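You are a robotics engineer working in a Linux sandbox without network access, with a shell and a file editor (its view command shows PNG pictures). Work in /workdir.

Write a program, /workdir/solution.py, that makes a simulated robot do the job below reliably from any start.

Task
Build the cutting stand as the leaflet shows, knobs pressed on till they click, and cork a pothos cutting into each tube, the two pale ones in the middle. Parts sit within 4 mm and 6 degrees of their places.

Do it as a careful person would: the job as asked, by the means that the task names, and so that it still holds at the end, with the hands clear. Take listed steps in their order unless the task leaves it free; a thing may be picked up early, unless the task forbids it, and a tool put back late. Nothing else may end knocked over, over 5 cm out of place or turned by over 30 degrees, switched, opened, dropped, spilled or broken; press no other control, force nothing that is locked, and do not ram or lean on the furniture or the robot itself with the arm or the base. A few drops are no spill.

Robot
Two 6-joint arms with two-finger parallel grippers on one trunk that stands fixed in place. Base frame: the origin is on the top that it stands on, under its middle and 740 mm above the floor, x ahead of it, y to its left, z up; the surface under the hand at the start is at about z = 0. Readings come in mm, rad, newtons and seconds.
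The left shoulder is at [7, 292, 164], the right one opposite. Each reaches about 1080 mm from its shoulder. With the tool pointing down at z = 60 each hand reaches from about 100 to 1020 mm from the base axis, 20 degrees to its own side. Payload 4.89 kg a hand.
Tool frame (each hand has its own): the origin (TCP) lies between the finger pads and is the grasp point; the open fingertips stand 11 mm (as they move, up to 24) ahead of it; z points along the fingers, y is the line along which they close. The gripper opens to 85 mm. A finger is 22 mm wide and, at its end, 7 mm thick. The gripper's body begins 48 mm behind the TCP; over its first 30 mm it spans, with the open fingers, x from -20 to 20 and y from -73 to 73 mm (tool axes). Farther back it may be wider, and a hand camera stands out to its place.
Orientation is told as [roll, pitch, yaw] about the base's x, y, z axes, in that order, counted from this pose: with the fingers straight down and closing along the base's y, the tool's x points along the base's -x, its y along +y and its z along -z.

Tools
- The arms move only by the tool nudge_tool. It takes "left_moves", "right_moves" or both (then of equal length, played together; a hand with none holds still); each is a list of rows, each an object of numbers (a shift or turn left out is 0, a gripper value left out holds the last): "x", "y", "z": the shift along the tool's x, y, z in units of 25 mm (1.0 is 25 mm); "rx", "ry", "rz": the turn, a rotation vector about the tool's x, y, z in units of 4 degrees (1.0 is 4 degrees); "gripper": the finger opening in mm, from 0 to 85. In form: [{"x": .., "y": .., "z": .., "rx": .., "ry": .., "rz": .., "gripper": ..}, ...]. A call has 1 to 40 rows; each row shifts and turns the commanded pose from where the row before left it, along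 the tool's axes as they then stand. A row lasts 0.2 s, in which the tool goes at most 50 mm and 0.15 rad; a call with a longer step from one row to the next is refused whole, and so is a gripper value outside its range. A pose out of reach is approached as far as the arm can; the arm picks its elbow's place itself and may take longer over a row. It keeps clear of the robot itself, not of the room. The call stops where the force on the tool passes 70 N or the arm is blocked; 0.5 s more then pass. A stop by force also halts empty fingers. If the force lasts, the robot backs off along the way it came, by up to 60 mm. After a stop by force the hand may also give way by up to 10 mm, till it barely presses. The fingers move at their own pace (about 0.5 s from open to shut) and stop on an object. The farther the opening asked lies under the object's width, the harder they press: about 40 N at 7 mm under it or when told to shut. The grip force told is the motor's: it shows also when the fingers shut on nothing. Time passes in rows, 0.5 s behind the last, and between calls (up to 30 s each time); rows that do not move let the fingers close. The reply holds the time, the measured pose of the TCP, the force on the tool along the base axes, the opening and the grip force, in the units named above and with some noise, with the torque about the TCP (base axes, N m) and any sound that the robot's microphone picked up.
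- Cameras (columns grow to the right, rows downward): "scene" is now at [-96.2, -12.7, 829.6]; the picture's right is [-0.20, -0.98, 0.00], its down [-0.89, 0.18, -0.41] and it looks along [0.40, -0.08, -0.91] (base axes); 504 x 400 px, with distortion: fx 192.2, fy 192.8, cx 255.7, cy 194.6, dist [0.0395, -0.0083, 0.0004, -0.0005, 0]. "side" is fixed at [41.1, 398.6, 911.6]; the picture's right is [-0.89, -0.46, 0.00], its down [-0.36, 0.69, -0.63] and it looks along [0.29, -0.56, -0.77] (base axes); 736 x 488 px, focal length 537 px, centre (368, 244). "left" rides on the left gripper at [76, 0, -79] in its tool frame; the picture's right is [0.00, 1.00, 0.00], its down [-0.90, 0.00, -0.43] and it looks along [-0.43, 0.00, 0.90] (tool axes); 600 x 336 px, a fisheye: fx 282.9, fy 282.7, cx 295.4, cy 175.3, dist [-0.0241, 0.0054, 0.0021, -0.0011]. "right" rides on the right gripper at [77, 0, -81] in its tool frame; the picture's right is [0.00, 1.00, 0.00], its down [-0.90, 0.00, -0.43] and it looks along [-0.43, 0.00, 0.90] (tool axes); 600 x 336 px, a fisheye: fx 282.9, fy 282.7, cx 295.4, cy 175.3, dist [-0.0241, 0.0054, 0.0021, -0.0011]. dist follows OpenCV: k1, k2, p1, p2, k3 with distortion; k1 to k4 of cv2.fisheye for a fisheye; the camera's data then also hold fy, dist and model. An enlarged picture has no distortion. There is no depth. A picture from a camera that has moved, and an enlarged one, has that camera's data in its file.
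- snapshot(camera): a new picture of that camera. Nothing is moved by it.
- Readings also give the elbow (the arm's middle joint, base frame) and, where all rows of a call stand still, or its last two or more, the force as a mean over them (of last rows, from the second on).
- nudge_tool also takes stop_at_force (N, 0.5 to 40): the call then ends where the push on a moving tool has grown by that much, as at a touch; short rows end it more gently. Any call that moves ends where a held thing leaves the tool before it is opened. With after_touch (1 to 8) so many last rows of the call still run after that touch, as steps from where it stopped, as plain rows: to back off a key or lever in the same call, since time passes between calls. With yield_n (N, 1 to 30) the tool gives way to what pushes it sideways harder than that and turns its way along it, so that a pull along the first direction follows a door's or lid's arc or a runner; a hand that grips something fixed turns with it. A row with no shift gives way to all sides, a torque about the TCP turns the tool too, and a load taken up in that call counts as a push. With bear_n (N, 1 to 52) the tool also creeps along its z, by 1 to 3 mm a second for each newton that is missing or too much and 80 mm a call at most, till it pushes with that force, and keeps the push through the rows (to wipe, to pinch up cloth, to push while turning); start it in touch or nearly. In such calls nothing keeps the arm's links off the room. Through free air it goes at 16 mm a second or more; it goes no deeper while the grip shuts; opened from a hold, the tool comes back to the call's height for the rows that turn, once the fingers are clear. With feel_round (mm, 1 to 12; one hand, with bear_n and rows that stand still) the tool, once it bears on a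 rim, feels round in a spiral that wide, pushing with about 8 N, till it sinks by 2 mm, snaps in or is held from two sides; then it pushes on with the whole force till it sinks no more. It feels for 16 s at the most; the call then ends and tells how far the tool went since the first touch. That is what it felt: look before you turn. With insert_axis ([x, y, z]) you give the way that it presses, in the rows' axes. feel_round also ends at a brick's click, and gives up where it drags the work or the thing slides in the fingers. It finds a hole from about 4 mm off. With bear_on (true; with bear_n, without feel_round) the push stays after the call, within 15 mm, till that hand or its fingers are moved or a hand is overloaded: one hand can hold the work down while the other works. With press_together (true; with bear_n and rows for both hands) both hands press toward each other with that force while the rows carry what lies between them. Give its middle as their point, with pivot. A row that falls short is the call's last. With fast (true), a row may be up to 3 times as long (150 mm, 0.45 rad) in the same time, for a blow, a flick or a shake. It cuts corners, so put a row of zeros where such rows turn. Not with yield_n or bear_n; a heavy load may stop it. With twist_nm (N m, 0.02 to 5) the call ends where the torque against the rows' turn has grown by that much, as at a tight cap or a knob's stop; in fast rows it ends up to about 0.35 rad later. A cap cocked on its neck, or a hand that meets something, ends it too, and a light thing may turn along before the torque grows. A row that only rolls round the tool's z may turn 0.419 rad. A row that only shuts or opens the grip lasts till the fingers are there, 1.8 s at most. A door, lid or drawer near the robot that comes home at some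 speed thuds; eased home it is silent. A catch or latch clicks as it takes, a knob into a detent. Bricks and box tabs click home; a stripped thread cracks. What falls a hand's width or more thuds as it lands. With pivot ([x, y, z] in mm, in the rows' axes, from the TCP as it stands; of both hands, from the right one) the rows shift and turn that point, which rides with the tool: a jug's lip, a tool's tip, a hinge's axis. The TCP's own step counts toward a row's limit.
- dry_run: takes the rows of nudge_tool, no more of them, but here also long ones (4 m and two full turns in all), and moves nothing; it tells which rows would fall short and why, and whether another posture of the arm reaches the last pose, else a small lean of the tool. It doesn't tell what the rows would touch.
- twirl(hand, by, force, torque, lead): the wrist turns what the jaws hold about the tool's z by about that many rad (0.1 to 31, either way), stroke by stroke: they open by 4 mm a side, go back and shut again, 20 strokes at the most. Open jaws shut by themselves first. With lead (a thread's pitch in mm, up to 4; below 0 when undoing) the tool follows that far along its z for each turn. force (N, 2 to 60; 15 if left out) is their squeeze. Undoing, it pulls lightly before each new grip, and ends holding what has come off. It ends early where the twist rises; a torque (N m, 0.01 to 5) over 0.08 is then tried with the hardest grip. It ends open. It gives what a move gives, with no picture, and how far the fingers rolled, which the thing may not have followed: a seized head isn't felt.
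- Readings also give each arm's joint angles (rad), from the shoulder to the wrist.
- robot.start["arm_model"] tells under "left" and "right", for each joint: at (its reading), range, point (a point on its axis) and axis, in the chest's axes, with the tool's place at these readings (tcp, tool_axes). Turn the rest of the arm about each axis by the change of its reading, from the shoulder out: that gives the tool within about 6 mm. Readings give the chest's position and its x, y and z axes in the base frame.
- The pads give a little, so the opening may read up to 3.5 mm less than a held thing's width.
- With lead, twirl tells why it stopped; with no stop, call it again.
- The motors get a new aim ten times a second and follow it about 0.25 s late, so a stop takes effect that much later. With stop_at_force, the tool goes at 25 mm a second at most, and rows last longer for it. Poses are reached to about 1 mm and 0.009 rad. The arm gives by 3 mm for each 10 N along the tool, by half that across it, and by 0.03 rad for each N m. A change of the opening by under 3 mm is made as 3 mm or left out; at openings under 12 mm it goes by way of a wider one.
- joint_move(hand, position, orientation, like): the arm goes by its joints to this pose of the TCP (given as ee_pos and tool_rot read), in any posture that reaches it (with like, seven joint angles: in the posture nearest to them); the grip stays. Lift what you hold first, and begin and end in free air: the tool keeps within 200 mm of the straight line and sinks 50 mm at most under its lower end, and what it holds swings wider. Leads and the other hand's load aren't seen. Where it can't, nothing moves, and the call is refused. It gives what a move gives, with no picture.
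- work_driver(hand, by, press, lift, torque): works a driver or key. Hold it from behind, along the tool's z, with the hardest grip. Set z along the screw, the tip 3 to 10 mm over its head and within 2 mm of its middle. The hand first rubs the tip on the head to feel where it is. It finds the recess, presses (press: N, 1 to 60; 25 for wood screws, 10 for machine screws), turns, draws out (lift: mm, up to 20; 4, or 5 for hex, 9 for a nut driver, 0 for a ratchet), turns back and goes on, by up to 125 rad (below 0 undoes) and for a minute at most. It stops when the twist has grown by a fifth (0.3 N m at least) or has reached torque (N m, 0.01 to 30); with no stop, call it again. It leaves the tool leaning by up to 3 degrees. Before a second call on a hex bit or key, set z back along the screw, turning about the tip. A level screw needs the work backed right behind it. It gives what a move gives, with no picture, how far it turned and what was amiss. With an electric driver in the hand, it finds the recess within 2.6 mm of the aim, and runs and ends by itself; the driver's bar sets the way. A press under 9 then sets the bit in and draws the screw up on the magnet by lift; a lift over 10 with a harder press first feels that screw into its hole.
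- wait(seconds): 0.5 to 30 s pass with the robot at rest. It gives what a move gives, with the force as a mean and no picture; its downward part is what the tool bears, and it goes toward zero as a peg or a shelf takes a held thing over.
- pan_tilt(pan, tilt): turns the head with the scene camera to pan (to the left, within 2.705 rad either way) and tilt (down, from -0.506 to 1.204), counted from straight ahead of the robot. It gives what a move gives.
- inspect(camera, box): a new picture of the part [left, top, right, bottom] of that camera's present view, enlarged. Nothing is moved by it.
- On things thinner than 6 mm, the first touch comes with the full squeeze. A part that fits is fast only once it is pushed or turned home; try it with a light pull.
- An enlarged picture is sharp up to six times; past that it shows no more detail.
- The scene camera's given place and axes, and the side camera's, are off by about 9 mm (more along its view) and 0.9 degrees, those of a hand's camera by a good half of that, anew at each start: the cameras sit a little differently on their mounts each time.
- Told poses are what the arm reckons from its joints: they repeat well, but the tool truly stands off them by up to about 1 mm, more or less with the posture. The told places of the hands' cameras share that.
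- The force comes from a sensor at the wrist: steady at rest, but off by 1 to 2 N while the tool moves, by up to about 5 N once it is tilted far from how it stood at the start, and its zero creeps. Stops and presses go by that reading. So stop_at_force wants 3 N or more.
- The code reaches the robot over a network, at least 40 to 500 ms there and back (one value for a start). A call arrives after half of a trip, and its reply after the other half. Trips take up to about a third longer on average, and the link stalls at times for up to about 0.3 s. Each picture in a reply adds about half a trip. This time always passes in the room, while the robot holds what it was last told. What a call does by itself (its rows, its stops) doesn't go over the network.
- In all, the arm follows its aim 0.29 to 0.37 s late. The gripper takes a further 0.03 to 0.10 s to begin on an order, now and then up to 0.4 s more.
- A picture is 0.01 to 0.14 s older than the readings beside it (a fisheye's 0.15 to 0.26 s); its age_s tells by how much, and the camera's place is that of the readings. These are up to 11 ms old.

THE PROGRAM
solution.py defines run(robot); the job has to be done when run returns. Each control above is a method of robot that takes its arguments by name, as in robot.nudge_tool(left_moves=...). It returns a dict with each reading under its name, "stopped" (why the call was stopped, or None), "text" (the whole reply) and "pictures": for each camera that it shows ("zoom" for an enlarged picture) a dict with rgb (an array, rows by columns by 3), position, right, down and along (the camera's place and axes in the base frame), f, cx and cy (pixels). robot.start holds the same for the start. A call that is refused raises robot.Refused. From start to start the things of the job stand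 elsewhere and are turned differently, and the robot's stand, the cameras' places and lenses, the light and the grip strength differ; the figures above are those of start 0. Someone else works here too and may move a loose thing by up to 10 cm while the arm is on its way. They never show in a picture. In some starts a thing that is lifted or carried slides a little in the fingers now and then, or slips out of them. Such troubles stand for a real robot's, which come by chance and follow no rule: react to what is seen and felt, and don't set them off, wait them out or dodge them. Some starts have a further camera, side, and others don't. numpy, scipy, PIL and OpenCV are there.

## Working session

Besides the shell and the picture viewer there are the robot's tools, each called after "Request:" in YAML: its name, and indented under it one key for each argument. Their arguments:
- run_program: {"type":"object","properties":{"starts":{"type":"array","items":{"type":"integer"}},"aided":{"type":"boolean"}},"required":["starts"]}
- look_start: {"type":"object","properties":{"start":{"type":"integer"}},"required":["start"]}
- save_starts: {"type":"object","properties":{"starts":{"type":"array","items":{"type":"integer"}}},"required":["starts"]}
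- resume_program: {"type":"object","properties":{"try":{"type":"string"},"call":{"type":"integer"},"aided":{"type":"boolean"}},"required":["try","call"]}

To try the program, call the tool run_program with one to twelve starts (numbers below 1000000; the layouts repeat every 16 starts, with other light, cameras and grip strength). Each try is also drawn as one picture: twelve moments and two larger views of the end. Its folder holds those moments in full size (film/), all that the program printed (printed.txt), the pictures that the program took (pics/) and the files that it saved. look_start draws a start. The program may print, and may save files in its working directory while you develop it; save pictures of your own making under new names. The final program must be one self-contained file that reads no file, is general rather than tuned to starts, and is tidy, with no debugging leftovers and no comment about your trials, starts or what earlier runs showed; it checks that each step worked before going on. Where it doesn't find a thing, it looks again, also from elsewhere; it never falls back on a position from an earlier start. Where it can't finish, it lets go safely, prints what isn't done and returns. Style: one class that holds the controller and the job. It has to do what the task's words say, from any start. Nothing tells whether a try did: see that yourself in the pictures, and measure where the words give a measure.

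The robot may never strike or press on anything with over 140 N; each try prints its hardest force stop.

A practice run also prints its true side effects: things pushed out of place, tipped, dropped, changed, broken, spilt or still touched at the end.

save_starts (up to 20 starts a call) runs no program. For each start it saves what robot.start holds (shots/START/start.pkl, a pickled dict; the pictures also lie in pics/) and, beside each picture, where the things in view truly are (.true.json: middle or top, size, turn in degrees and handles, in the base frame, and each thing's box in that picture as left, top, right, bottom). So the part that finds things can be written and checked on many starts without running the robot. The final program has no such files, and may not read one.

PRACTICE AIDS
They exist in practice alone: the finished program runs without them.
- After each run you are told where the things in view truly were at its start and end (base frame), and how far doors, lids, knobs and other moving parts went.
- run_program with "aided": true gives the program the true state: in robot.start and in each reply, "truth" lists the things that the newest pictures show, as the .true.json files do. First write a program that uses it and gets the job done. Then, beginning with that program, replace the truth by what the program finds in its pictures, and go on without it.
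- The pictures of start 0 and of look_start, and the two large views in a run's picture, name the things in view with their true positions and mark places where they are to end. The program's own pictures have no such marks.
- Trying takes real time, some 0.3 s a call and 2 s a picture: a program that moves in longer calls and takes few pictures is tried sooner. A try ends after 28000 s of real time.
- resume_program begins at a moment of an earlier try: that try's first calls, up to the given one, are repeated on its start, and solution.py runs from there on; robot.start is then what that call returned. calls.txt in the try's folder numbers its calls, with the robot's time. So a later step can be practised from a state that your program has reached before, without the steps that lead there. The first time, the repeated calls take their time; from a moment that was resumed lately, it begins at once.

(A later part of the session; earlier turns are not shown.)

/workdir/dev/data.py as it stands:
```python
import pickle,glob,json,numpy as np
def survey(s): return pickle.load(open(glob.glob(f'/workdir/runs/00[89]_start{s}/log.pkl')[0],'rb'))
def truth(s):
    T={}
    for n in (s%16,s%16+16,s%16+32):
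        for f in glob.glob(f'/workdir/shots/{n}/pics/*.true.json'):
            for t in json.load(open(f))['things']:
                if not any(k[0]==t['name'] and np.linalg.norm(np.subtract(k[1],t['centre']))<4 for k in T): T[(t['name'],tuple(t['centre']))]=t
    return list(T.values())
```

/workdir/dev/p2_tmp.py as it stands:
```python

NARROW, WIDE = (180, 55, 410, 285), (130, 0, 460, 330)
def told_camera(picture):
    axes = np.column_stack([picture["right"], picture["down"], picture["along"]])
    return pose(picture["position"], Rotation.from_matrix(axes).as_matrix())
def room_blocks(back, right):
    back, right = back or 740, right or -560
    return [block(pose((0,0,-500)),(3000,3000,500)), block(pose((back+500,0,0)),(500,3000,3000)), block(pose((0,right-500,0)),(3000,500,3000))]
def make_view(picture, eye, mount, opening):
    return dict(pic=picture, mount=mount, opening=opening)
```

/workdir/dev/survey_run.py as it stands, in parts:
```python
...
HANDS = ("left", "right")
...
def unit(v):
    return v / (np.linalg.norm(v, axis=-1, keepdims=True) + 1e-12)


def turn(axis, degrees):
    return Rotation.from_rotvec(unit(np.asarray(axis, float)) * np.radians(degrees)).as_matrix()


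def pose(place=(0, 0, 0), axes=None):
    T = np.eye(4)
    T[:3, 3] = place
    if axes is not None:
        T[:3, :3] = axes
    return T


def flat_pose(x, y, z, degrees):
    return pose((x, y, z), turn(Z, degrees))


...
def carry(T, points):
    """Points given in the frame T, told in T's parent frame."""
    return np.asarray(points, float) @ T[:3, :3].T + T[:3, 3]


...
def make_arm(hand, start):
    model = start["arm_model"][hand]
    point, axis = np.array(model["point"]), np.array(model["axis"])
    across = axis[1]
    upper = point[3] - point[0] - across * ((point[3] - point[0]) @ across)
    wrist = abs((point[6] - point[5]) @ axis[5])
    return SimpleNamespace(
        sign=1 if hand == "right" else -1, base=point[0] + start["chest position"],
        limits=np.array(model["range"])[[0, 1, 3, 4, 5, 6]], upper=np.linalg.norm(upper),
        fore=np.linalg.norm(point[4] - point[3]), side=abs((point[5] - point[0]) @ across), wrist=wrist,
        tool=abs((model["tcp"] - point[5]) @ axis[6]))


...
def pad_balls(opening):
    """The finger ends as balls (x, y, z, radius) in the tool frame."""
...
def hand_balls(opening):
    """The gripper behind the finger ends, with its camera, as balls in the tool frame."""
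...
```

View /workdir/v/a.png

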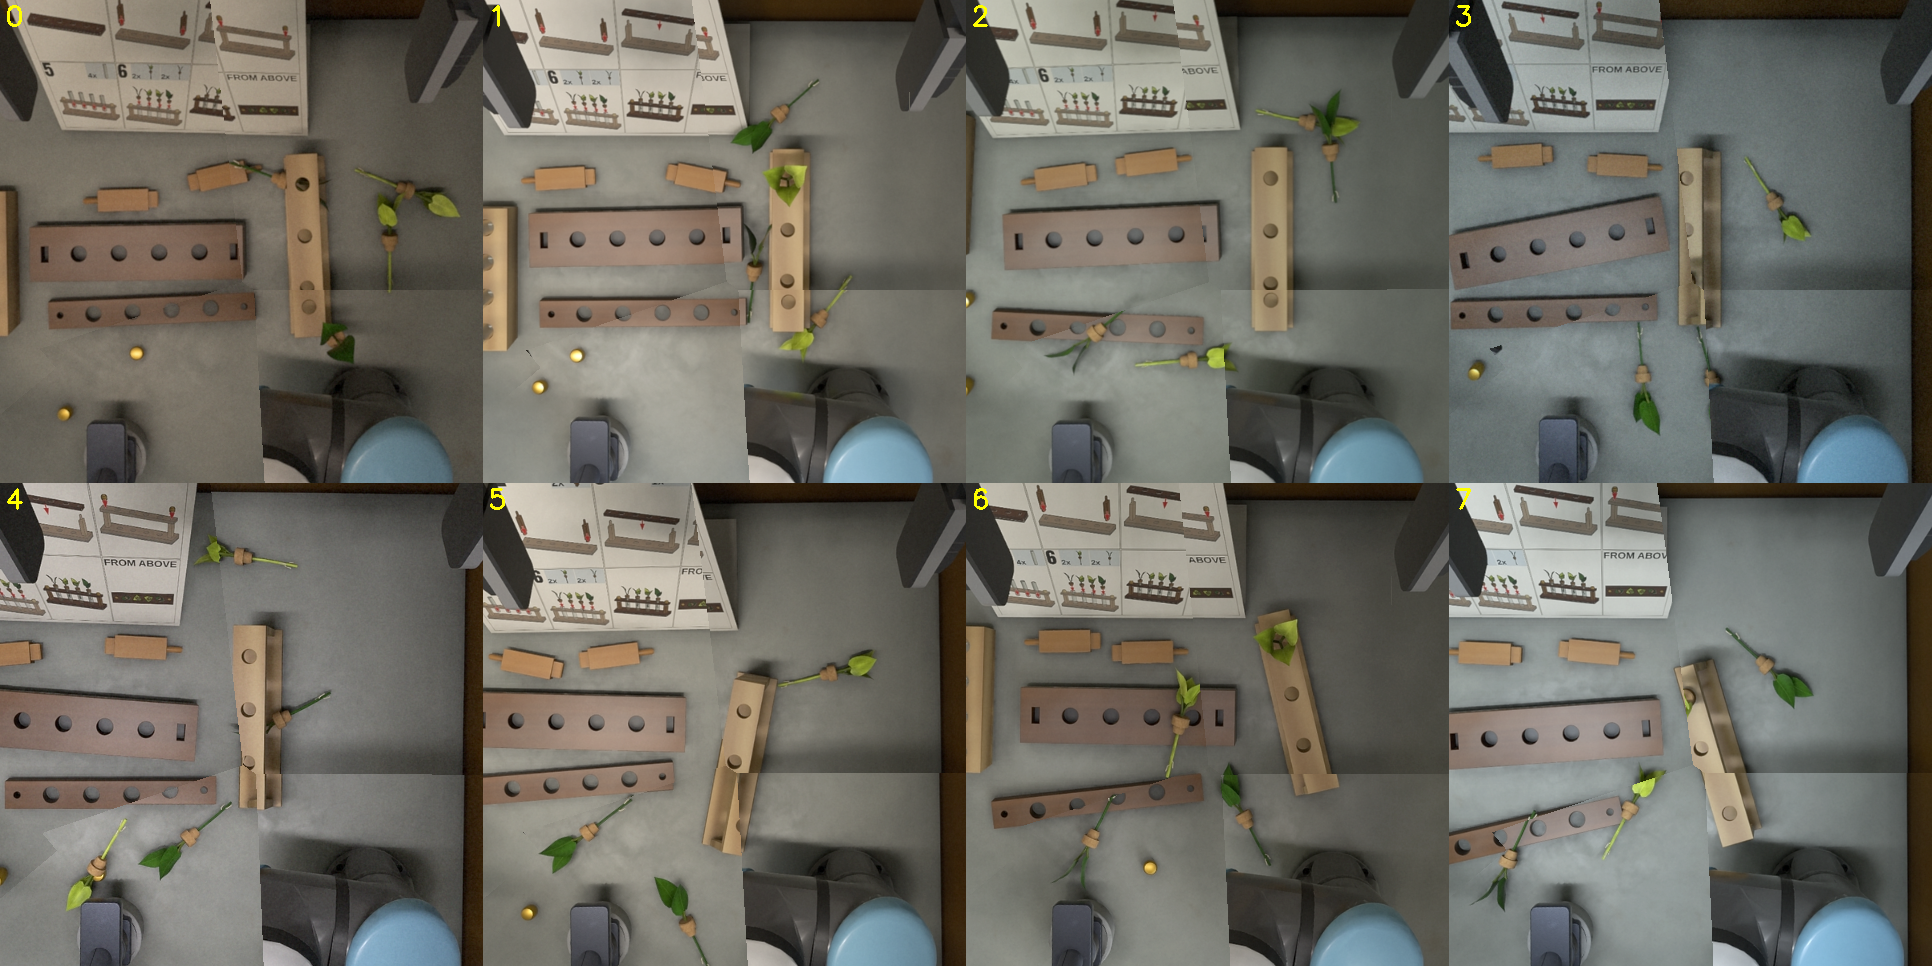

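View /workdir/v/b.png

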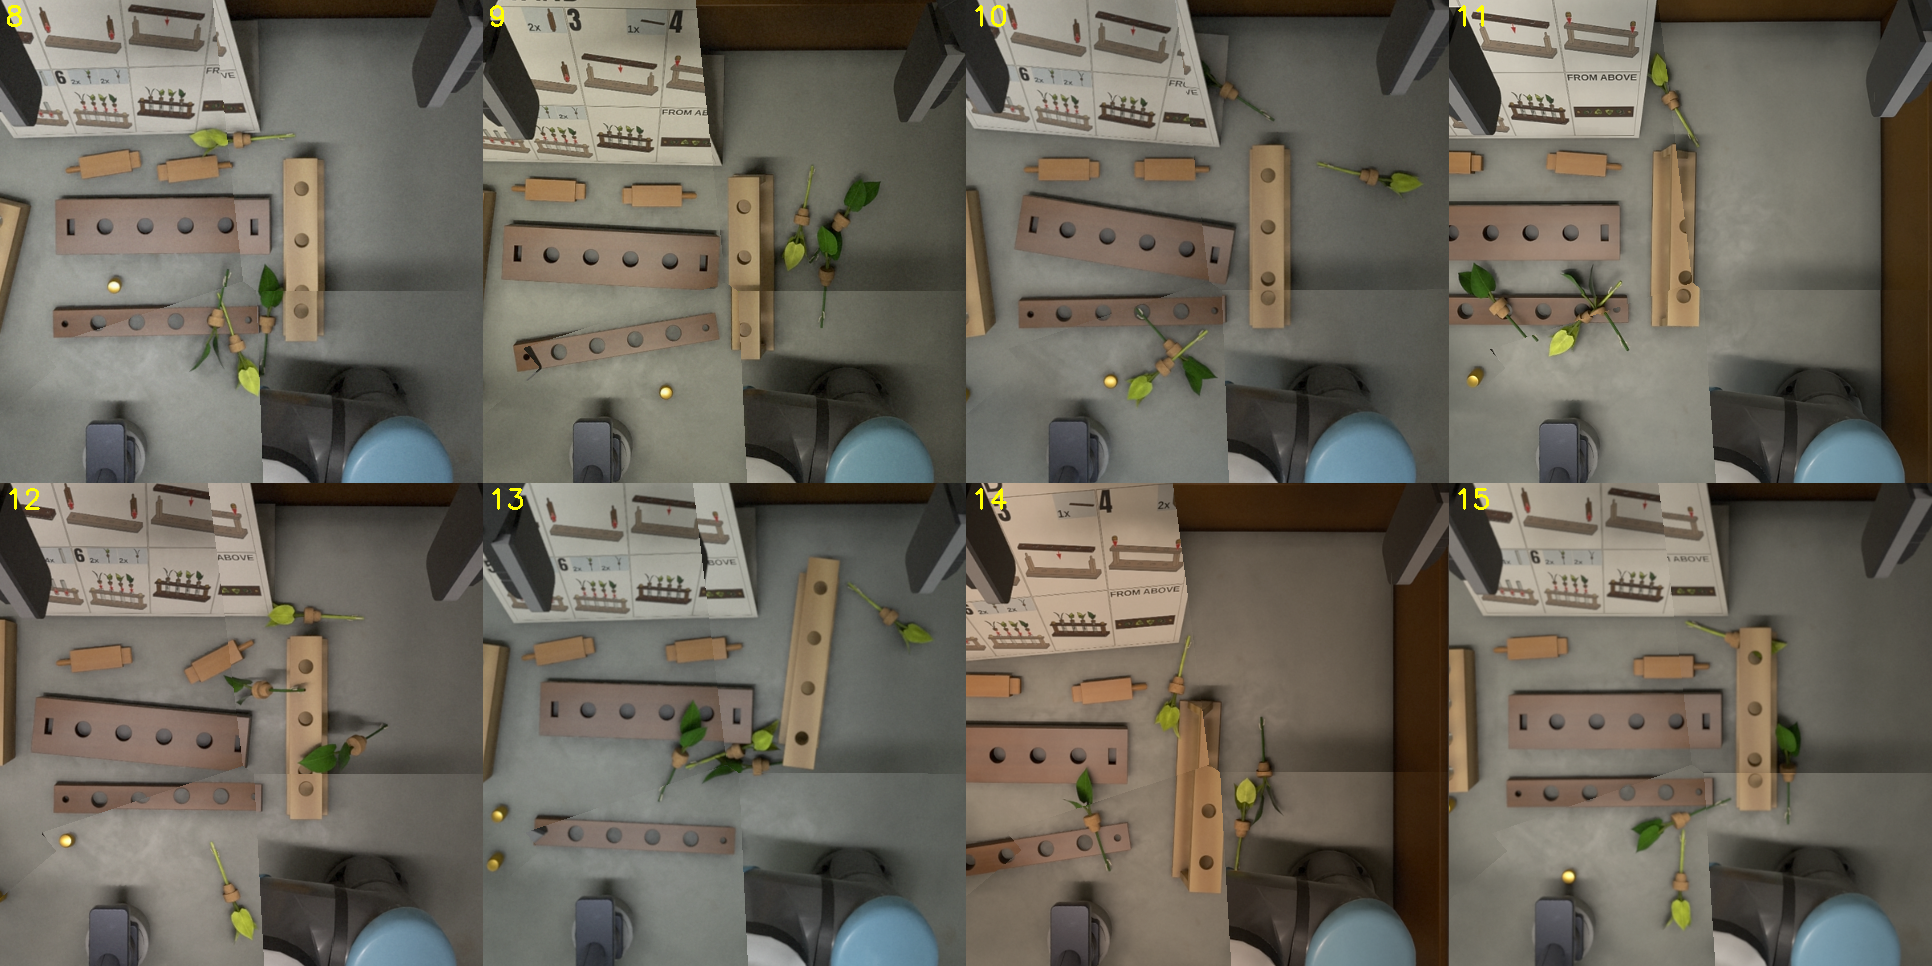

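```bash
cd /workdir
python3 - <<'EOF'
import sys; sys.path.insert(0,'dev')
from data import *; from p1_geom import *
S={}
def proj(p,P):
    P=P-p['position']; z=P@p['along']; return np.stack([P@p['right']/z*p['f']+p['cx'],P@p['down']/z*p['f']+p['cy']],-1)
casts=[]
H=np.zeros((400,400))
for s in range(16):
    L=survey(s); tr=truth(s)
    for l in L:
        p=l['pic']; im=cv2.GaussianBlur(p['rgb'].astype('f4'),(0,0),1.2)
        c=np.log((im[::4,::4].reshape(-1,3)+1)); v=c[:,1]; ch=np.stack([c[:,0]-c[:,1],c[:,2]-c[:,1]],1)[(v>np.log(50))]
        m=np.median(ch,0)
        for r in (0.1,0.05,0.04): m=ch[np.linalg.norm(ch-m,axis=1)<r].mean(0)
        l['m']=m; l['im']=im
    for h in HANDS:
        ms=np.array([l['m'] for l in L if l['hand']==h]); m=np.median(ms,0); casts.append((s,h,*np.round(m,2),*np.round(ms.std(0),3)))
        for l in L:
            if l['hand']!=h: continue
            im=l['im']/np.exp([m[0],0,m[1]]); p=l['pic']
            F=np.stack([np.log((im[...,0]+3)/(im[...,1]+3)),np.log((im[...,1]+3)/(im[...,2]+3)),im[...,1]],-1)
            H+=np.histogram2d(F[...,0].ravel(),F[...,1].ravel(),400,[[-1.2,1.0],[-0.5,2.7]])[0]
            for t in tr:
                n=t['name']; c=np.array(t['centre']); T=flat_pose(*c,t['yaw'])
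                pts={'stand plinth':[(x,y,14) for x in range(-160,161,20) for y in(-29,29)],'wooden upright':[(0,0,9)],'cutting holder':[(0,y,51) for y in(0,-80,80)],'tube holder':[(y,x,21) for x in (-56,0,56) for y in(-22,22)]}.get(n)
                if pts is None: continue
                uv=proj(p,carry(T,pts)); uv=uv[(uv[:,0]>0)&(uv[:,0]<599)&(uv[:,1]>0)&(uv[:,1]<380)].astype(int)
                S.setdefault(n,[]).extend(F[uv[:,1],uv[:,0]])
print(casts[:8]); print(np.percentile([c[2:] for c in casts],[0,50,100],axis=0))
for n,v in S.items(): print(n,len(v),np.round(np.percentile(v,[3,10,50,90,97],axis=0).T,2).tolist())
I=np.log1p(H); I=cv2.applyColorMap((255*I/I.max()).astype('u1'),cv2.COLORMAP_TURBO); I=cv2.resize(I,(800,600))
for a in np.arange(-1,1,0.2): y=int((a+1.2)/2.2*600); cv2.line(I,(0,y),(800,y),(90,90,90)); cv2.putText(I,'%.1f'%a,(0,y),0,0.4,(255,255,255))
for b in np.arange(-0.4,2.7,0.2): x=int((b+.5)/3.2*800); cv2.line(I,(x,0),(x,600),(90,90,90)); cv2.putText(I,'%.1f'%b,(x,12),0,0.4,(255,255,255))
cv2.imwrite('v/a.png',I)
EOF
```

```text
[(0, 'left', np.float32(0.05), np.float32(-0.11), np.float32(0.002), np.float32(0.003)), (0, 'right', np.float32(0.07), np.float32(-0.15), np.float32(0.003), np.float32(0.002)), (1, 'left', np.float32(0.01), np.float32(-0.09), np.float32(0.003), np.float32(0.001)), (1, 'right', np.float32(0.02), np.float32(-0.1), np.float32(0.004), np.float32(0.004)), (2, 'left', np.float32(-0.01), np.float32(-0.08), np.float32(0.002), np.float32(0.002)), (2, 'right', np.float32(-0.04), np.float32(-0.1), np.float32(0.003), np.float32(0.002)), (3, 'left', np.float32(0.02), np.float32(-0.05), np.float32(0.002), np.float32(0.003)), (3, 'right', np.float32(-0.1), np.float32(-0.01), np.float32(0.002), np.float32(0.003))]
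[[-0.12  -0.19   0.002  0.001]
 [ 0.01  -0.09   0.003  0.003]
 [ 0.14   0.     0.006  0.005]]
stand plinth 3335 [[0.15, 0.18, 0.28, 0.38, 0.4], [0.02, 0.04, 0.17, 0.39, 0.47], [33.27, 42.64, 68.11, 101.83, 115.16]]
wooden upright 177 [[0.3, 0.32, 0.36, 0.37, 0.38], [0.3, 0.33, 0.48, 0.55, 0.58], [60.99, 71.12, 89.48, 108.57, 116.34]]
cutting holder 110 [[-0.05, 0.18, 0.24, 0.27, 0.28], [0.21, 0.23, 0.38, 0.44, 1.07], [57.23, 66.43, 93.14, 126.04, 141.46]]
tube holder 94 [[0.09, 0.17, 0.2, 0.23, 0.24], [0.18, 0.19, 0.27, 0.34, 0.36], [98.51, 106.01, 121.77, 138.3, 152.83]]
```

View /workdir/v/a.png

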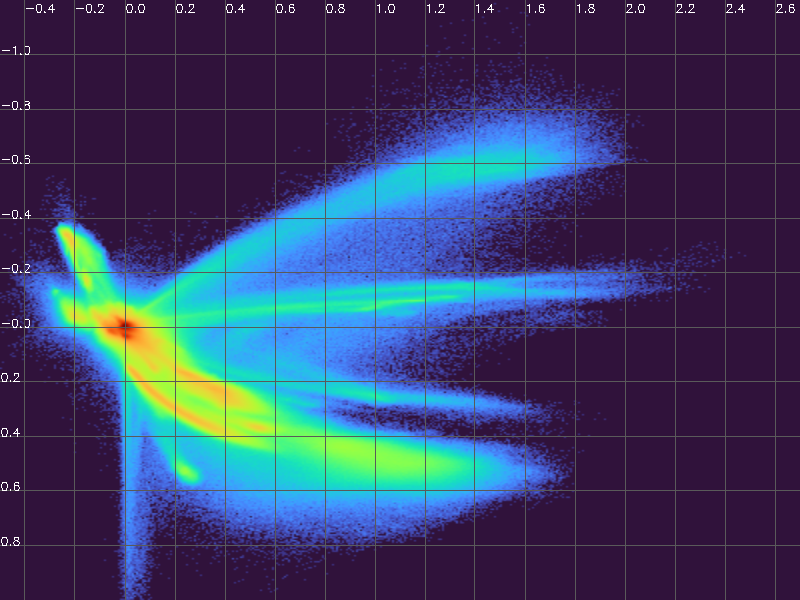

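```bash
cd /workdir; cat > dev/p2_vision.py <<'EOF'


# ---------------------------------------------------------------- pictures

NARROW, WIDE = (180, 55, 410, 285), (130, 0, 460, 330)

# Colours after white balance: least and greatest hue in degrees, least saturation.
TINTS = {"walnut": (52, 115, 0.10), "beech": (36, 56, 0.26), "pine": (26, 48, 0.20), "cork": (28, 52, 0.22),
         "brass": (8, 28, 0.45), "green": (-48, 3, 0.20), "dark": (-48, -17, 0.20), "pale": (-15, 3, 0.25),
         "skirting": (30, 62, 0.75)}


def told_camera(picture):
    axes = np.column_stack([picture["right"], picture["down"], picture["along"]])
    return pose(picture["position"], Rotation.from_matrix(axes).as_matrix())


def colour_cast(rgb):
    """The colour of the grey top, which fills most of a picture from above."""
    logs = np.log(cv2.blur(rgb.astype(np.float32), (5, 5))[::4, ::4].reshape(-1, 3) + 1)
    logs = logs[logs[:, 1] > np.median(logs[:, 1]) - 0.5]
    logs -= logs[:, [1]]
    middle = np.median(logs, 0)
    for width in (0.1, 0.05, 0.04):
        off = np.linalg.norm(logs - middle, axis=1)
        middle = logs[off <= max(width, off.min())].mean(0)
    return np.exp(middle)


def make_view(picture, eye, hidden=()):
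    """A picture with its camera; hidden lists sets of balls (x, y, z, radius) whose outlines are masked out."""
    if eye.cast is None:
        eye.cast = colour_cast(picture["rgb"])
    rgb = cv2.GaussianBlur((picture["rgb"] / eye.cast).astype(np.float32), (0, 0), 0.8)
    view = SimpleNamespace(rgb=rgb, told=told_camera(picture), eye=eye, f=picture["f"], maps={},
                           centre=np.array([picture["cx"], picture["cy"]]) - 0.5, seen=np.ones(rgb.shape[:2], np.uint8))
    for balls in hidden:
        uv, depth = project(view, balls[:, :3])
        for middle, z, radius in zip(uv, depth, balls[:, 3]):
            if z > 1.5 * radius and np.abs(middle).max() < 5000:
                cv2.circle(view.seen, tuple(middle.astype(int)), int(radius * view.f / z) + 1, 0, -1)
    return view


def camera(view):
    return view.told @ view.eye.fix


def project(view, points):
    C = camera(view)
    local = (np.asarray(points, float) - C[:3, 3]) @ C[:3, :3]
    depth = local[..., 2]
    return local[..., :2] * (view.f / np.maximum(depth, 1))[..., None] + view.centre, depth


def sample(image, uv):
    """The image's values at these pixels; zero outside."""
    flat = uv.reshape(-1, 2).astype(np.float32)
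    count = len(flat)
    flat = np.pad(np.clip(flat, -9, 9999), ((0, 1024 - count % 1024), (0, 0))).reshape(-1, 1024, 2)
    values = cv2.remap(image, flat, None, cv2.INTER_LINEAR)
    return values.reshape(-1, *image.shape[2:])[:count].reshape(uv.shape[:-1] + image.shape[2:])


def ramp(value, low, high):
    return np.clip((value - low) / (high - low), 0, 1)


def tint(view, name):
    """How well each pixel has this colour, from 0 to 1."""
    if "hue" not in view.maps:
        r, g, b = np.moveaxis(cv2.GaussianBlur(view.rgb, (0, 0), 0.6), 2, 0)
        view.maps["hue"] = np.degrees(np.arctan2(r - g, g - b))
        view.maps["saturation"] = np.hypot(r - g, g - b) / ((r + g + b) / 3 + 8)
    if name not in view.maps:
        low, high, least = TINTS[name]
        hue = view.maps["hue"]
        view.maps[name] = (ramp(hue, low - 3, low + 3) * ramp(-hue, -high - 3, -high + 3)
                           * ramp(view.maps["saturation"], 0.6 * least, 1.4 * least)).astype(np.float32)
    return view.maps[name]


def tint_at(views, name, points):
    """The mean of a colour's map at these points over the views that see them, and the number of those views."""
    total = count = 0
    for view in views:
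        uv = project(view, points)[0]
        seen = sample(view.seen, uv)
        total, count = total + seen * sample(tint(view, name), uv), count + seen.astype(np.float32)
    return total / np.maximum(count, 1), count


# ---------------------------------------------------------------- shapes and their edges

def brick(x, y, z):
    """The corners of a box, from its ranges along the three axes."""
    return np.array(list(itertools.product(x, y, z)), float)


def lathe(*profile, sides=32):
    """The corners of a convex turned body about z, from (z, radius) pairs."""
    a = np.arange(sides) * 2 * np.pi / sides
    return np.vstack([np.column_stack([r * np.cos(a), r * np.sin(a), z + 0 * a]) for z, r in profile])


def oblong(x, y, length, width, z, hole=False):
    """Points round a level rectangle, each with the direction that leads off the material."""
    marks = []
    for s in (-1, 1):
        marks += [(x + k, y + s * width / 2, z, 0, s, 0) for k in np.linspace(2 - length / 2, length / 2 - 2, int(length / 4) + 4)]
        marks += [(x + s * length / 2, y + k, z, s, 0, 0) for k in np.linspace(2 - width / 2, width / 2 - 2, int(width / 4) + 4)]
    return np.array(marks, float) * (1, 1, 1, *[-1 if hole else 1] * 3)


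def bore(x, y, diameter, z):
    """Points round a level round hole, each with the direction that leads off the material."""
    a = np.arange(24) * np.pi / 12
    out = np.column_stack([np.cos(a), np.sin(a), 0 * a])
    return np.hstack([(x, y, z) + out * diameter / 2, -out])


def outline(shape, T, view, spacing=4.0):
    """Points of the shape's outline as this view sees it, and the picture's direction out of the shape at each."""
    hulls, found = [], []
    for solid in shape.solids:
        corners = carry(T, solid)
        uv, depth = project(view, corners)
        if depth.min() < 20:
            return np.zeros((0, 3)), np.zeros((0, 2))
        order = cv2.convexHull(uv.astype(np.float32), returnPoints=False)[:, 0]
        sides = np.roll(uv[order], -1, 0) - uv[order]
        hulls.append((corners[order], uv[order], np.linalg.norm(sides, axis=1), unit(sides[:, ::-1] * (1, -1))))
    for k, (corners, uv, lengths, normals) in enumerate(hulls):
        ends = np.r_[0, np.cumsum(lengths)]
        marks = np.arange(spacing / 2, ends[-1], spacing)
        side = np.searchsorted(ends, marks) - 1
        share = ((marks - ends[side]) / lengths[side])[:, None]
        points = corners[side] + share * (np.roll(corners, -1, 0) - corners)[side]
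        at, keep = project(view, points)[0] + 2 * normals[side], np.ones(len(marks), bool)
        for _, uv2, _, normals2 in hulls[:k] + hulls[k + 1:]:
            keep &= np.einsum("ijk,jk->ij", at[:, None] - uv2, normals2).max(1) > 0.5
        found.append((points[keep], normals[side][keep]))
    return np.vstack([p for p, _ in found]), np.vstack([n for _, n in found])


def face_edges(shape, T, view):
    """Points of the edges of the shape's top face, and the picture's direction off the face at each."""
    points = carry(T, shape.edges[:, :3])
    along = np.cross(shape.edges[:, 3:], Z) @ T[:3, :3].T
    uv = project(view, points)[0]
    normals = unit(project(view, points + along)[0] - uv)[:, ::-1] * (1, -1)
    out = project(view, points + shape.edges[:, 3:] @ T[:3, :3].T)[0] - uv
    return points, normals * np.sign(np.sum(normals * out, 1))[:, None]


def in_sight(view, points, blocks):
    """Which of the points no block hides from the camera."""
    clear = np.ones(len(points), bool)
    for T, half, rounding in blocks:
        start = (camera(view)[:3, 3] - T[:3, 3]) @ T[:3, :3]
        way = (points - T[:3, 3]) @ T[:3, :3] - start + 1e-9
        a, b = (-half - rounding - start) / way, (half + rounding - start) / way
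        enter, leave = np.minimum(a, b).max(1), np.maximum(a, b).min(1)
        clear &= ~((enter < leave) & (enter > 0) & (enter < 1 - 3 / np.linalg.norm(way, axis=1)))
    return clear


def edge_marks(shape, T, view, reach, screens=()):
    """Searches the picture across each of the shape's edges, this many mm either way.

    Gives the points, their directions in the picture, where the edge was found and how distinct it is.
    """
    points, normals = face_edges(shape, T, view) if hasattr(shape, "edges") else outline(shape, T, view)
    uv, depth = project(view, points)
    span = int(np.clip(reach * view.f / max(np.median(depth), 20), 2, 40)) if len(points) else 2
    steps = np.arange(-span - 4, span + 5)
    lines = uv[:, None] + steps[:, None] * normals[:, None]
    keep = sample(view.seen, lines[:, ::2]).all(1) & (depth > 20) & in_sight(view, points, screens)
    points, normals, uv, lines = points[keep], normals[keep], uv[keep], lines[keep]
    colours, own = sample(view.rgb, lines), sample(tint(view, shape.tint), lines)
    if hasattr(shape, "edges"):
        change = colours[:, 5:-3] - colours[:, 3:-5]
        grey = change.mean(2, keepdims=True)
        slope = np.sqrt(grey[..., 0] ** 2 + 6 * np.sum((change - grey) ** 2, 2))
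        light = colours.mean(2) + 12
        inner = ramp(light[:, :-8] / np.median(light[:, :3], axis=1, keepdims=True), 0.55, 0.85)
        merit = ramp(slope / light[:, :-8], 0.03, 0.3) * inner * (own[:, :-8] + own[:, 1:-7]) / 2
    else:
        chroma = colours - colours.mean(2, keepdims=True)
        chroma /= colours.mean(2, keepdims=True) + 12
        slope = np.linalg.norm(chroma[:, 5:-3] - chroma[:, 3:-5], axis=2)
        step = (own[:, :-8] + own[:, 1:-7] + own[:, 2:-6] - own[:, 6:-2] - own[:, 7:-1] - own[:, 8:]) / 3
        merit = np.maximum(step, 0)
    merit = merit * (0.75 + 0.25 * slope / (slope.max(1, keepdims=True, initial=0) + 1e-6))
    best = np.argmax(merit * np.exp(-0.3 * (steps[4:-4] / span) ** 2), axis=1)
    rows = np.arange(len(best))
    near = np.clip(best[:, None] + np.arange(-2, 3), 0, 2 * span)
    weights = slope[rows[:, None], near] ** 3 + 1e-12
    offset = np.sum(weights * near, 1) / weights.sum(1) - span
    return SimpleNamespace(view=view, local=carry(np.linalg.inv(T), points), normals=normals,
                           found=uv + offset[:, None] * normals, weight=ramp(merit[rows, best], 0.15, 0.6))


def mark_errors(marks, T):
    """Each mark's error in pixels, and its change with a twist of the shape and with one of the camera."""
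    C, points = camera(marks.view), carry(T, marks.local)
    local = (points - C[:3, 3]) @ C[:3, :3]
    error = np.sum((marks.found - project(marks.view, points)[0]) * marks.normals, 1)
    slant = np.sum(marks.normals * local[:, :2], 1) / local[:, 2]
    change = np.column_stack([marks.normals, -slant]) * (marks.view.f / local[:, [2]])
    world = change @ C[:3, :3].T
    return (error, np.hstack([world, np.cross(points - T[:3, 3], world)]), -np.hstack([change, np.cross(local, change)]))


def twisted(T, twist):
    return pose(T[:3, 3] + twist[:3], Rotation.from_rotvec(twist[3:]).as_matrix() @ T[:3, :3])


def trust(error, weight):
    """Weights that leave out stray edges."""
    width = max(1.0, 1.8 * np.median(np.abs(error[weight > 0.3]))) if np.any(weight > 0.3) else 1.0
    return weight / (1 + (error / width) ** 2) ** 2


ON_TOP = np.eye(6)[:, [0, 1, 5]]
FREE = np.eye(6)


def fit(shape, T, views, freedom, reaches=(8, 4, 2), screens=(), extra=None):
    """Moves the pose, along the twists in the columns of freedom, till the shape's edges lie on the pictures'.

    Gives the pose and the share of the edges in sight that agree with it.
    """
    damping = freedom.T @ np.diag([0.05] * 3 + [30] * 3) @ freedom
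    for reach in reaches:
        marks = [edge_marks(shape, T, view, reach, screens) for view in views]
        marks += extra(T, reach) if extra else []
        weight = np.concatenate([m.weight for m in marks])
        if np.sum(weight) < 6:
            return T, 0.0
        for _ in range(4):
            error, change, _ = map(np.concatenate, zip(*(mark_errors(m, T) for m in marks)))
            change = change @ freedom
            weighted = change.T * trust(error, weight)
            T = twisted(T, freedom @ np.linalg.solve(weighted @ change + damping, weighted @ error))
    pixel = np.concatenate([project(m.view, carry(T, m.local))[1] / m.view.f for m in marks])
    return T, float(np.mean((weight > 0.3) & (np.abs(error) < 1.2 + 0.5 / pixel)))


def calibrate(eye, views, things, reaches=(10, 6, 4, 2.5, 2)):
    """Finds how the camera truly sits on its mount, from flat (shape, pose) things seen in several of its views.

    Gives the things' poses.
    """
    poses, size = [T for _, T in things], 6 + 3 * len(things)
    belief = np.diag([1 / 4 ** 2] * 3 + [1 / 0.008 ** 2] * 3 + [1e-3] * (size - 6)) * 10
    for reach in reaches:
        marks = [(k, edge_marks(shape, poses[k], view, reach)) for k, (shape, _) in enumerate(things) for view in views]
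        weight = np.concatenate([m.weight for _, m in marks])
        for _ in range(4):
            errors, changes = [], []
            for k, m in marks:
                error, of_thing, of_camera = mark_errors(m, poses[k])
                change = np.zeros((len(error), size))
                change[:, :6], change[:, 6 + 3 * k:9 + 3 * k] = of_camera, of_thing @ ON_TOP
                errors.append(error)
                changes.append(change)
            error, change = np.concatenate(errors), np.vstack(changes)
            weighted = change.T * trust(error, weight)
            now = np.r_[eye.fix[:3, 3], Rotation.from_matrix(eye.fix[:3, :3]).as_rotvec(), np.zeros(size - 6)]
            step = np.linalg.solve(weighted @ change + belief, weighted @ error - belief @ now)
            eye.fix = eye.fix @ twisted(np.eye(4), step[:6])
            poses = [twisted(T, ON_TOP @ step[6 + 3 * k:9 + 3 * k]) for k, T in enumerate(poses)]
    return poses
EOF
cat > dev/p3_parts.py <<'EOF'


# ---------------------------------------------------------------- the parts

SOCKETS = (-99.0, -33.0, 33.0, 99.0)
POSTS = (-155.0, 155.0)

# Plinth and rail: x runs along them, z = 0 is their underside.
PLINTH = SimpleNamespace(tint="walnut", size=(360, 90, 28), edges=np.vstack(
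    [oblong(0, 0, 360, 90, 28)] + [bore(x, 0, 27, 28) for x in SOCKETS] + [oblong(x, 0, 13, 27, 28, True) for x in POSTS]))
RAIL = SimpleNamespace(tint="walnut", size=(350, 46, 15), edges=np.vstack(
    [oblong(0, 0, 350, 46, 15)] + [bore(x, 0, 27, 15) for x in SOCKETS] + [bore(x, 0, 12, 15) for x in POSTS]))
EOF
cat > dev/vt.py <<'EOF'
import sys; sys.path.insert(0,'/workdir/dev')
from data import *; from mont import mont
import glob
for f in sorted(glob.glob('/workdir/dev/p[1-4]*_*.py')):
    if 'tmp' not in f: exec(compile(open(f).read(),f,'exec'))
def finger_mask(pic,mount,opening):
    T=told_camera(pic)@np.linalg.inv(mount); b=np.vstack([pad_balls(opening),hand_balls(opening)[7:]])
    return np.column_stack([carry(T,b[:,:3]),b[:,3]+6])
def views_of(s):
    eyes={h:SimpleNamespace(fix=np.eye(4),cast=None) for h in HANDS}; V={h:[] for h in HANDS}
    for l in survey(s): V[l['hand']].append(make_view(l['pic'],eyes[l['hand']],[finger_mask(l['pic'],l['mount'],85)]))
    return eyes,V
def true_flat(s,name,z=0): return [flat_pose(*t['centre'][:2],z,t['yaw']) for t in truth(s) if t['name']==name]
def show(view,gamma=0.7): return (255*(np.clip(view.rgb[...,::-1],0,255)/255.)**gamma*(0.6+0.4*view.seen[...,None])).astype('u1').copy()
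def dots(im,uv,col,sc=1):
    for u in np.round((uv+0.5)*sc-0.5).astype(int):
        if 0<=u[0]<im.shape[1] and 0<=u[1]<im.shape[0]: im[u[1],u[0]]=col
EOF
rm dev/p2_tmp.py
cat > /tmp/t1.py <<'EOF'
exec(open('/workdir/dev/vt.py').read())
import time
E={}
for s in range(16):
    eyes,V=views_of(s); out=[]
    for h in HANDS:
        t0=time.time()
        th=[(PLINTH,true_flat(s,'stand plinth')[0]),(RAIL,true_flat(s,'tube rail')[0])]
        P=calibrate(eyes[h],V[h],th,(12,8,5,3,2,2))
        errs=[]
        for k,(sh,T0) in enumerate(th):
            for v in V[h]:
                m=edge_marks(sh,P[k],v,2); e,J,_=mark_errors(m,P[k]); ok=m.weight>.5
                pix=project(v,carry(P[k],m.local))[1]/v.f; errs+=list(e[ok])
                for l,ee,pp in zip(m.local[ok],e[ok],pix[ok]):
                    i=np.argmin(np.linalg.norm(sh.edges[:,:3]-l,axis=1)); E.setdefault((k,i),[]).append(ee*pp)
        out+= [h[0],np.round(eyes[h].fix[:3,3],1),np.round(np.degrees(Rotation.from_matrix(eyes[h].fix[:3,:3]).as_rotvec()),2),np.round(P[0][:2,3]-th[0][1][:2,3],1),round(np.median(np.abs(errs)),2)]
    print(s,*out,round(time.time()-t0,1))
for k,sh in enumerate((PLINTH,RAIL)):
    e=np.array([np.median(E.get((k,i),[np.nan])) for i in range(len(sh.edges))]); ed=sh.edges
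    L,W=sh.size[:2]
    print('ends',np.nanmean(e[np.abs(ed[:,0])==L/2]),'sides',np.nanmean(e[np.abs(ed[:,1])==W/2]))
    for x in SOCKETS+POSTS:
        m=(np.abs(ed[:,0]-x)<14)&(np.abs(ed[:,1])<15)&np.isfinite(e)
        A=np.column_stack([ed[m,3],ed[m,4],-np.abs(ed[m,3])**2,-np.abs(ed[m,4])**2]); print(x,'dx,dy,drx,dry',np.round(np.linalg.lstsq(A,e[m],rcond=None)[0],2))
EOF
python3 /tmp/t1.py
```

```text
0 l [  1.2   2.9 -15.5] [-0.35  0.62 -0.42] [-0.  -1.7] 0.14 r [-7.5 -1.8  0. ] [-0.25  0.54  0.25] [-0.1 -2.2] 0.19 0.2
1 l [ 2.1 -4.6  3.6] [0.36 0.34 0.74] [-1.5  0. ] 0.16 r [-2.   0.4 -5.3] [ 0.11  0.33 -0.51] [-2.1  0.3] 0.18 0.2
2 l [-2.1  0.3  1. ] [-0.67  0.67  0.  ] [ 0.2 -0.4] 0.17 r [-0.7 -2.3  8.1] [-0.22 -0.03 -0.07] [ 0.2 -0.6] 0.21 0.2
3 l [ 5.7 -1.   0.9] [ 0.72 -0.26  0.29] [ 0.1 -0.2] 0.17 r [ 4.2 -1.6 -0.7] [-0.19  0.17  0.06] [0.2 0. ] 0.15 0.2
4 l [-1.6 -0.9  4.7] [ 0.25 -0.19  0.11] [ 0.5 -0.5] 0.15 r [ 2.6 -4.  13.6] [ 0.49 -0.18 -0.6 ] [ 0.4 -1.5] 0.16 0.2
5 l [ 2.6 -2.3  1.5] [ 0.05 -0.26  0.35] [-0.7 -0.9] 0.17 r [-0.  -0.6 -2.3] [ 0.01 -0.29  0.8 ] [-0.8  0.1] 0.15 0.2
6 l [ 2.  -0.7 -0.1] [-0.06  0.34  0.11] [0.2 0.2] 0.17 r [-0.7  1.4  7.3] [ 0.05  0.45 -0.45] [1.  0.4] 0.19 0.2
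7 l [-0.3 -3.  11.7] [ 0.25  0.06 -0.06] [-0.4  0.4] 0.15 r [-1.  -3.2  7.4] [ 0.19 -0.52  0.61] [0.1 0.2] 0.2 0.2
8 l [-4.3 -1.2 -8.5] [-0.12 -0.64  0.08] [ 0.3 -0.4] 0.17 r [-2.8  0.5  0.7] [ 0.18 -0.06  0.33] [-0.6 -0.5] 0.18 0.2
9 l [ 3.3  4.2 -3.8] [-0.02  0.34 -0.37] [0.4 0. ] 0.16 r [-1.3  4.3 -6.4] [0.26 0.18 0.19] [0.3 0.2] 0.17 0.2
10 l [-0.6 -1.2 -0.1] [-0.12 -0.19 -0.31] [0.4 0.2] 0.15 r [-3.2 -4.3  0.4] [-0.17 -0.14 -0.07] [ 0.9 -0. ] 0.17 0.2
11 l [-1.7 -4.   1.8] [0.05 0.23 0.13] [-0.7 -0.5] 0.18 r [-3.   2.6 -1.5] [-0.18  0.54  0.05] [ 0.  -0.4] 0.19 0.2
12 l [0.5 1.9 2.6] [-0.04  0.3  -0.  ] [ 0.1 -0.7] 0.15 r [1.8 3.7 4. ] [-0.3  -0.09 -0.33] [-0.8 -0.8] 0.17 0.2
13 l [ 1.1 -1.3  7.7] [-0.4  -0.28  0.82] [0.4 1.2] 0.18 r [  4.9  -0.9 -10.2] [0.1  0.22 0.38] [-0.7 -0.1] 0.21 0.2
14 l [ 1.8 -3.8  6.1] [ 0.06  0.47 -0.29] [-0.9  3.1] 0.22 r [ 0.9 -1.4  0.2] [-0.05 -0.29 -0.22] [-1.7  1.5] 0.28 0.2
15 l [ 3.9 -0.3 -4.6] [0.43 0.24 0.27] [ 0.7 -0.5] 0.17 r [-2.2 -5.9 -5.7] [-0.04  0.29 -0.18] [ 0.2 -1.2] 0.2 0.2
ends 0.012225729113705713 sides 0.07872262770381652
-99.0 dx,dy,drx,dry [-0.09  0.09 -0.37 -0.36]
-33.0 dx,dy,drx,dry [-0.06  0.08 -0.4  -0.38]
33.0 dx,dy,drx,dry [-0.01  0.05 -0.39 -0.37]
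99.0 dx,dy,drx,dry [ 0.04  0.04 -0.38 -0.33]
-155.0 dx,dy,drx,dry [-0.08  0.06 -0.28 -0.29]
155.0 dx,dy,drx,dry [ 0.12 -0.05 -0.28 -0.23]
ends 0.08634206258237594 sides -0.0007632700764527802
-99.0 dx,dy,drx,dry [-0.04  0.03 -0.07 -0.03]
-33.0 dx,dy,drx,dry [-0.02  0.02 -0.07 -0.02]
33.0 dx,dy,drx,dry [ 0.04 -0.05 -0.13 -0.03]
99.0 dx,dy,drx,dry [ 0.07 -0.01 -0.18 -0.05]
-155.0 dx,dy,drx,dry [-0.06  0.03 -0.38 -0.4 ]
155.0 dx,dy,drx,dry [ 0.14 -0.07 -0.47 -0.47]
```

```bash
cd /workdir; sed -i 's|belief = np.diag(\[1 / 4 \*\* 2\] \* 3 + \[1 / 0.008 \*\* 2\] \* 3|belief = np.diag([1 / 4 ** 2] * 2 + [1 / 9 ** 2] + [1 / 0.008 ** 2] * 3|' dev/p2_vision.py
cat > /tmp/t2.py <<'EOF'
exec(open('/workdir/dev/vt.py').read())
eyes,V=views_of(3)
for h in HANDS: calibrate(eyes[h],V[h],[(PLINTH,true_flat(3,'stand plinth')[0]),(RAIL,true_flat(3,'tube rail')[0])],(12,8,5,3,2,2))
L=pickle.load(open('runs/005_start3/log.pkl','rb'))
W=[make_view(l['pic'],eyes[l['cam']]) for l in L[:11]]
def ortho(v,c,yaw,z,w,h,s=7):
    U,Vv=np.meshgrid((np.arange(w*s)-w*s/2)/s,(h*s/2-np.arange(h*s))/s)
    P=carry(flat_pose(*c,z,yaw),np.stack([U,Vv,0*U],-1))
    im=(255*(np.clip(sample(v.rgb,project(v,P)[0])[...,::-1],0,255)/255)**0.6).astype('u1').copy()
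    for k in range(-w//2,w//2):
        X_=int((k+w/2)*s)
        if k%10==0: cv2.line(im,(X_,0),(X_,h*s),(0,255,255)); cv2.putText(im,str(k),(X_+2,12),0,0.4,(255,0,0))
    for k in range(-h//2,h//2):
        Y_=int((h/2-k)*s)
        if k%10==0: cv2.line(im,(0,Y_),(w*s,Y_),(0,255,255)); cv2.putText(im,str(k),(2,Y_-2),0,0.4,(255,0,0))
    return im
a=ortho(W[5],(495,94),93,18,200,50); b=ortho(W[9],(118,-124),4,12,200,70); c=ortho(W[10],(418,-340),34,12,200,70)
cv2.imwrite('v/a.png',np.vstack([a,b,c]))
for k,z in ((6,23),(5,15),(5,9),(7,151)):
    v=W[k]; print(k,'mm/px',(camera(v)[2,3]-z)/v.f)
EOF
python3 /tmp/t2.py
```

```text
6 mm/px 0.31148061030745006
5 mm/px 0.3197121098539854
5 mm/px 0.3290245419508347
7 mm/px 0.34206073158913475
```

View /workdir/v/a.png

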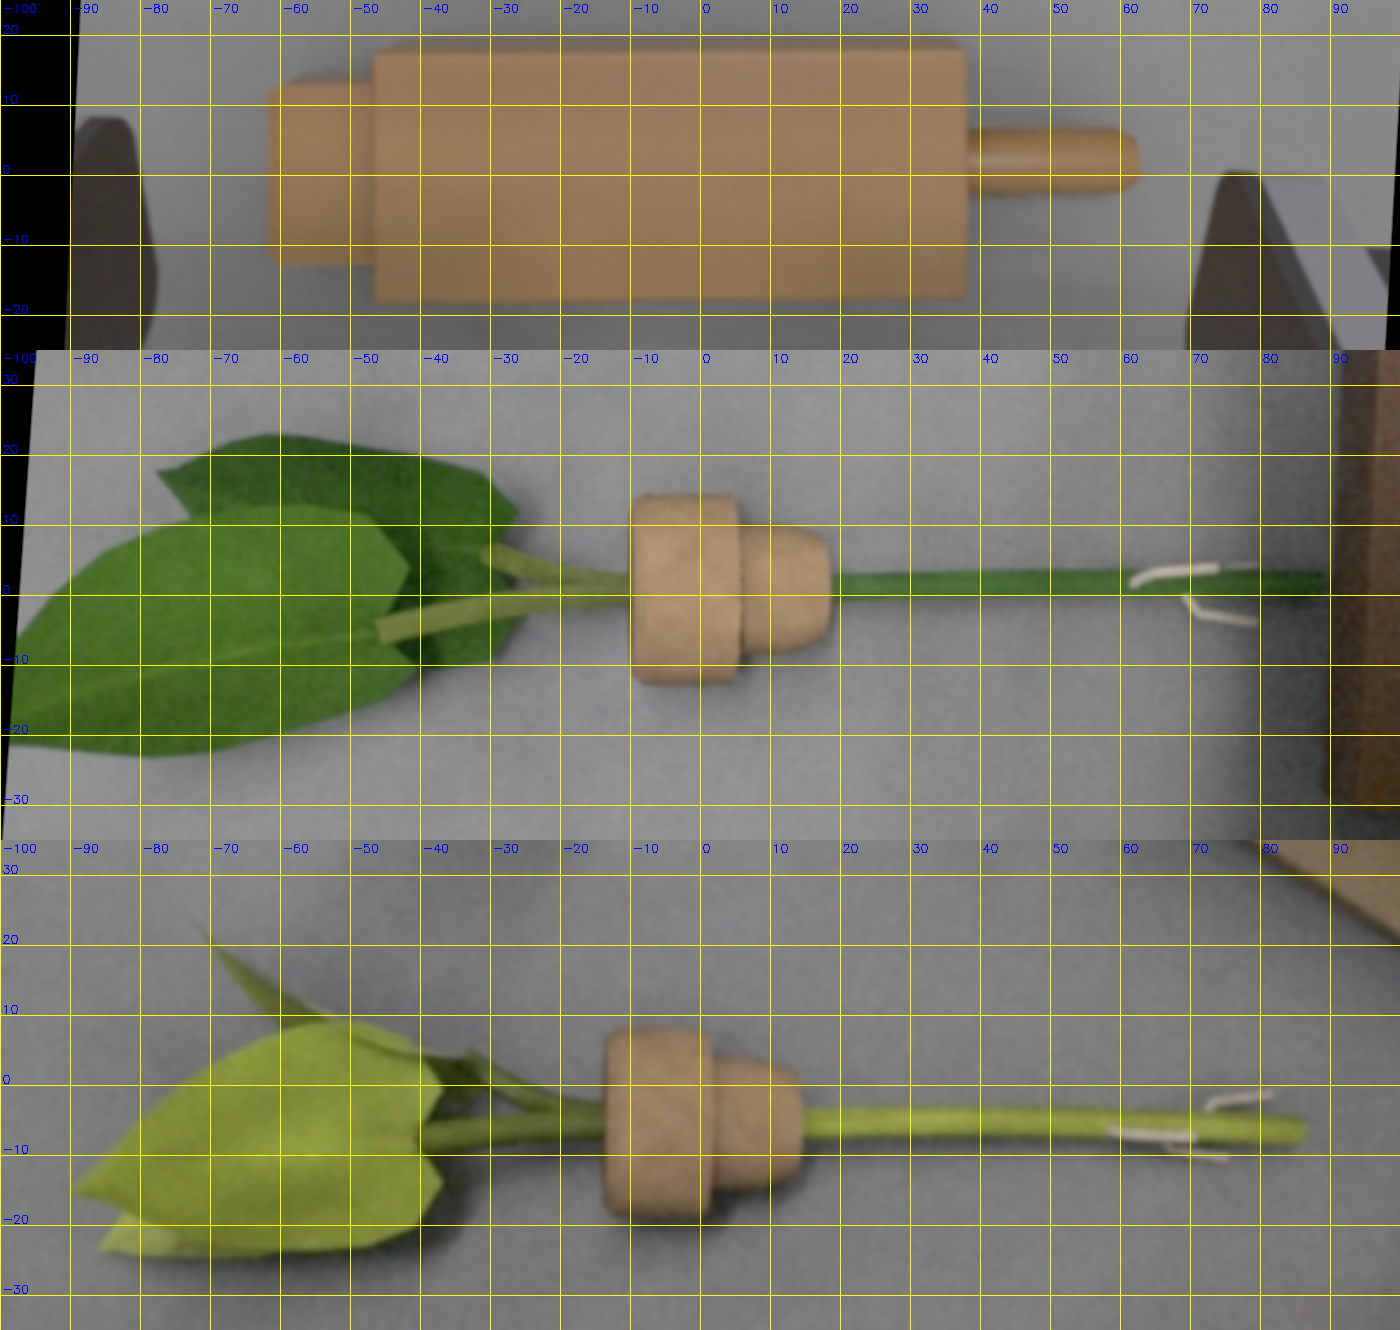

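```bash
cd /workdir
cat > /tmp/t3.py <<'EOF'
exec(open('/workdir/dev/vt.py').read())
def wire(im,v,T,c,col,sc,o):
    uv=(project(v,carry(T,c))[0]-o+.5)*sc
    for i in range(8):
        for b in (1,2,4):
            if not i&b: cv2.line(im,tuple((uv[i]*16).astype(int)),tuple((uv[i|b]*16).astype(int)),col,1,cv2.LINE_AA,4)
out=[]
s=10; eyes,V=views_of(s)
for h in HANDS: calibrate(eyes[h],V[h],[(PLINTH,true_flat(s,'stand plinth')[0]),(RAIL,true_flat(s,'tube rail')[0])],(12,8,5,3,2,2))
T=true_flat(s,'cutting holder')[0]@flat_pose(0,0,0,90)
for v in (V['right'][0],V['right'][3],V['right'][2]):
    c=project(v,T[:3,3]+(0,0,60))[0]; o=np.clip(c-(100,180),0,(400,240)).astype(int); sc=2
    im=cv2.resize(show(v)[o[1]:o[1]+360,o[0]:o[0]+200],None,fx=sc,fy=sc,interpolation=cv2.INTER_CUBIC)
    for b in [brick((-150,150),(-35,35),(0,8)),brick((-150,150),(-25,25),(92,102)),brick((138,150),(-25,25),(8,92)),brick((-150,-138),(-25,25),(8,92))]: wire(im,v,T,b,(0,255,0),sc,o)
    out.append(im)
T=true_flat(s,'cutting stand leaflet')[0]@flat_pose(0,0,0,90)
v=V['right'][3]; im=show(v)
wire(im,v,T,brick((-96.5,96.5),(-210,210),(0,0.1)),(0,255,0),1,0)
wire(im,v,T@pose((-96.5,0,0),turn(Y,35)),brick((0,1),(-210,210),(0,323)),(0,0,255),1,0)
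out.append(im)
cv2.imwrite('v/a.png',np.hstack([np.pad(i,((0,720-i.shape[0]),(0,0),(0,0))) for i in out]))
EOF
python3 /tmp/t3.py
```

```text
(no output)
```

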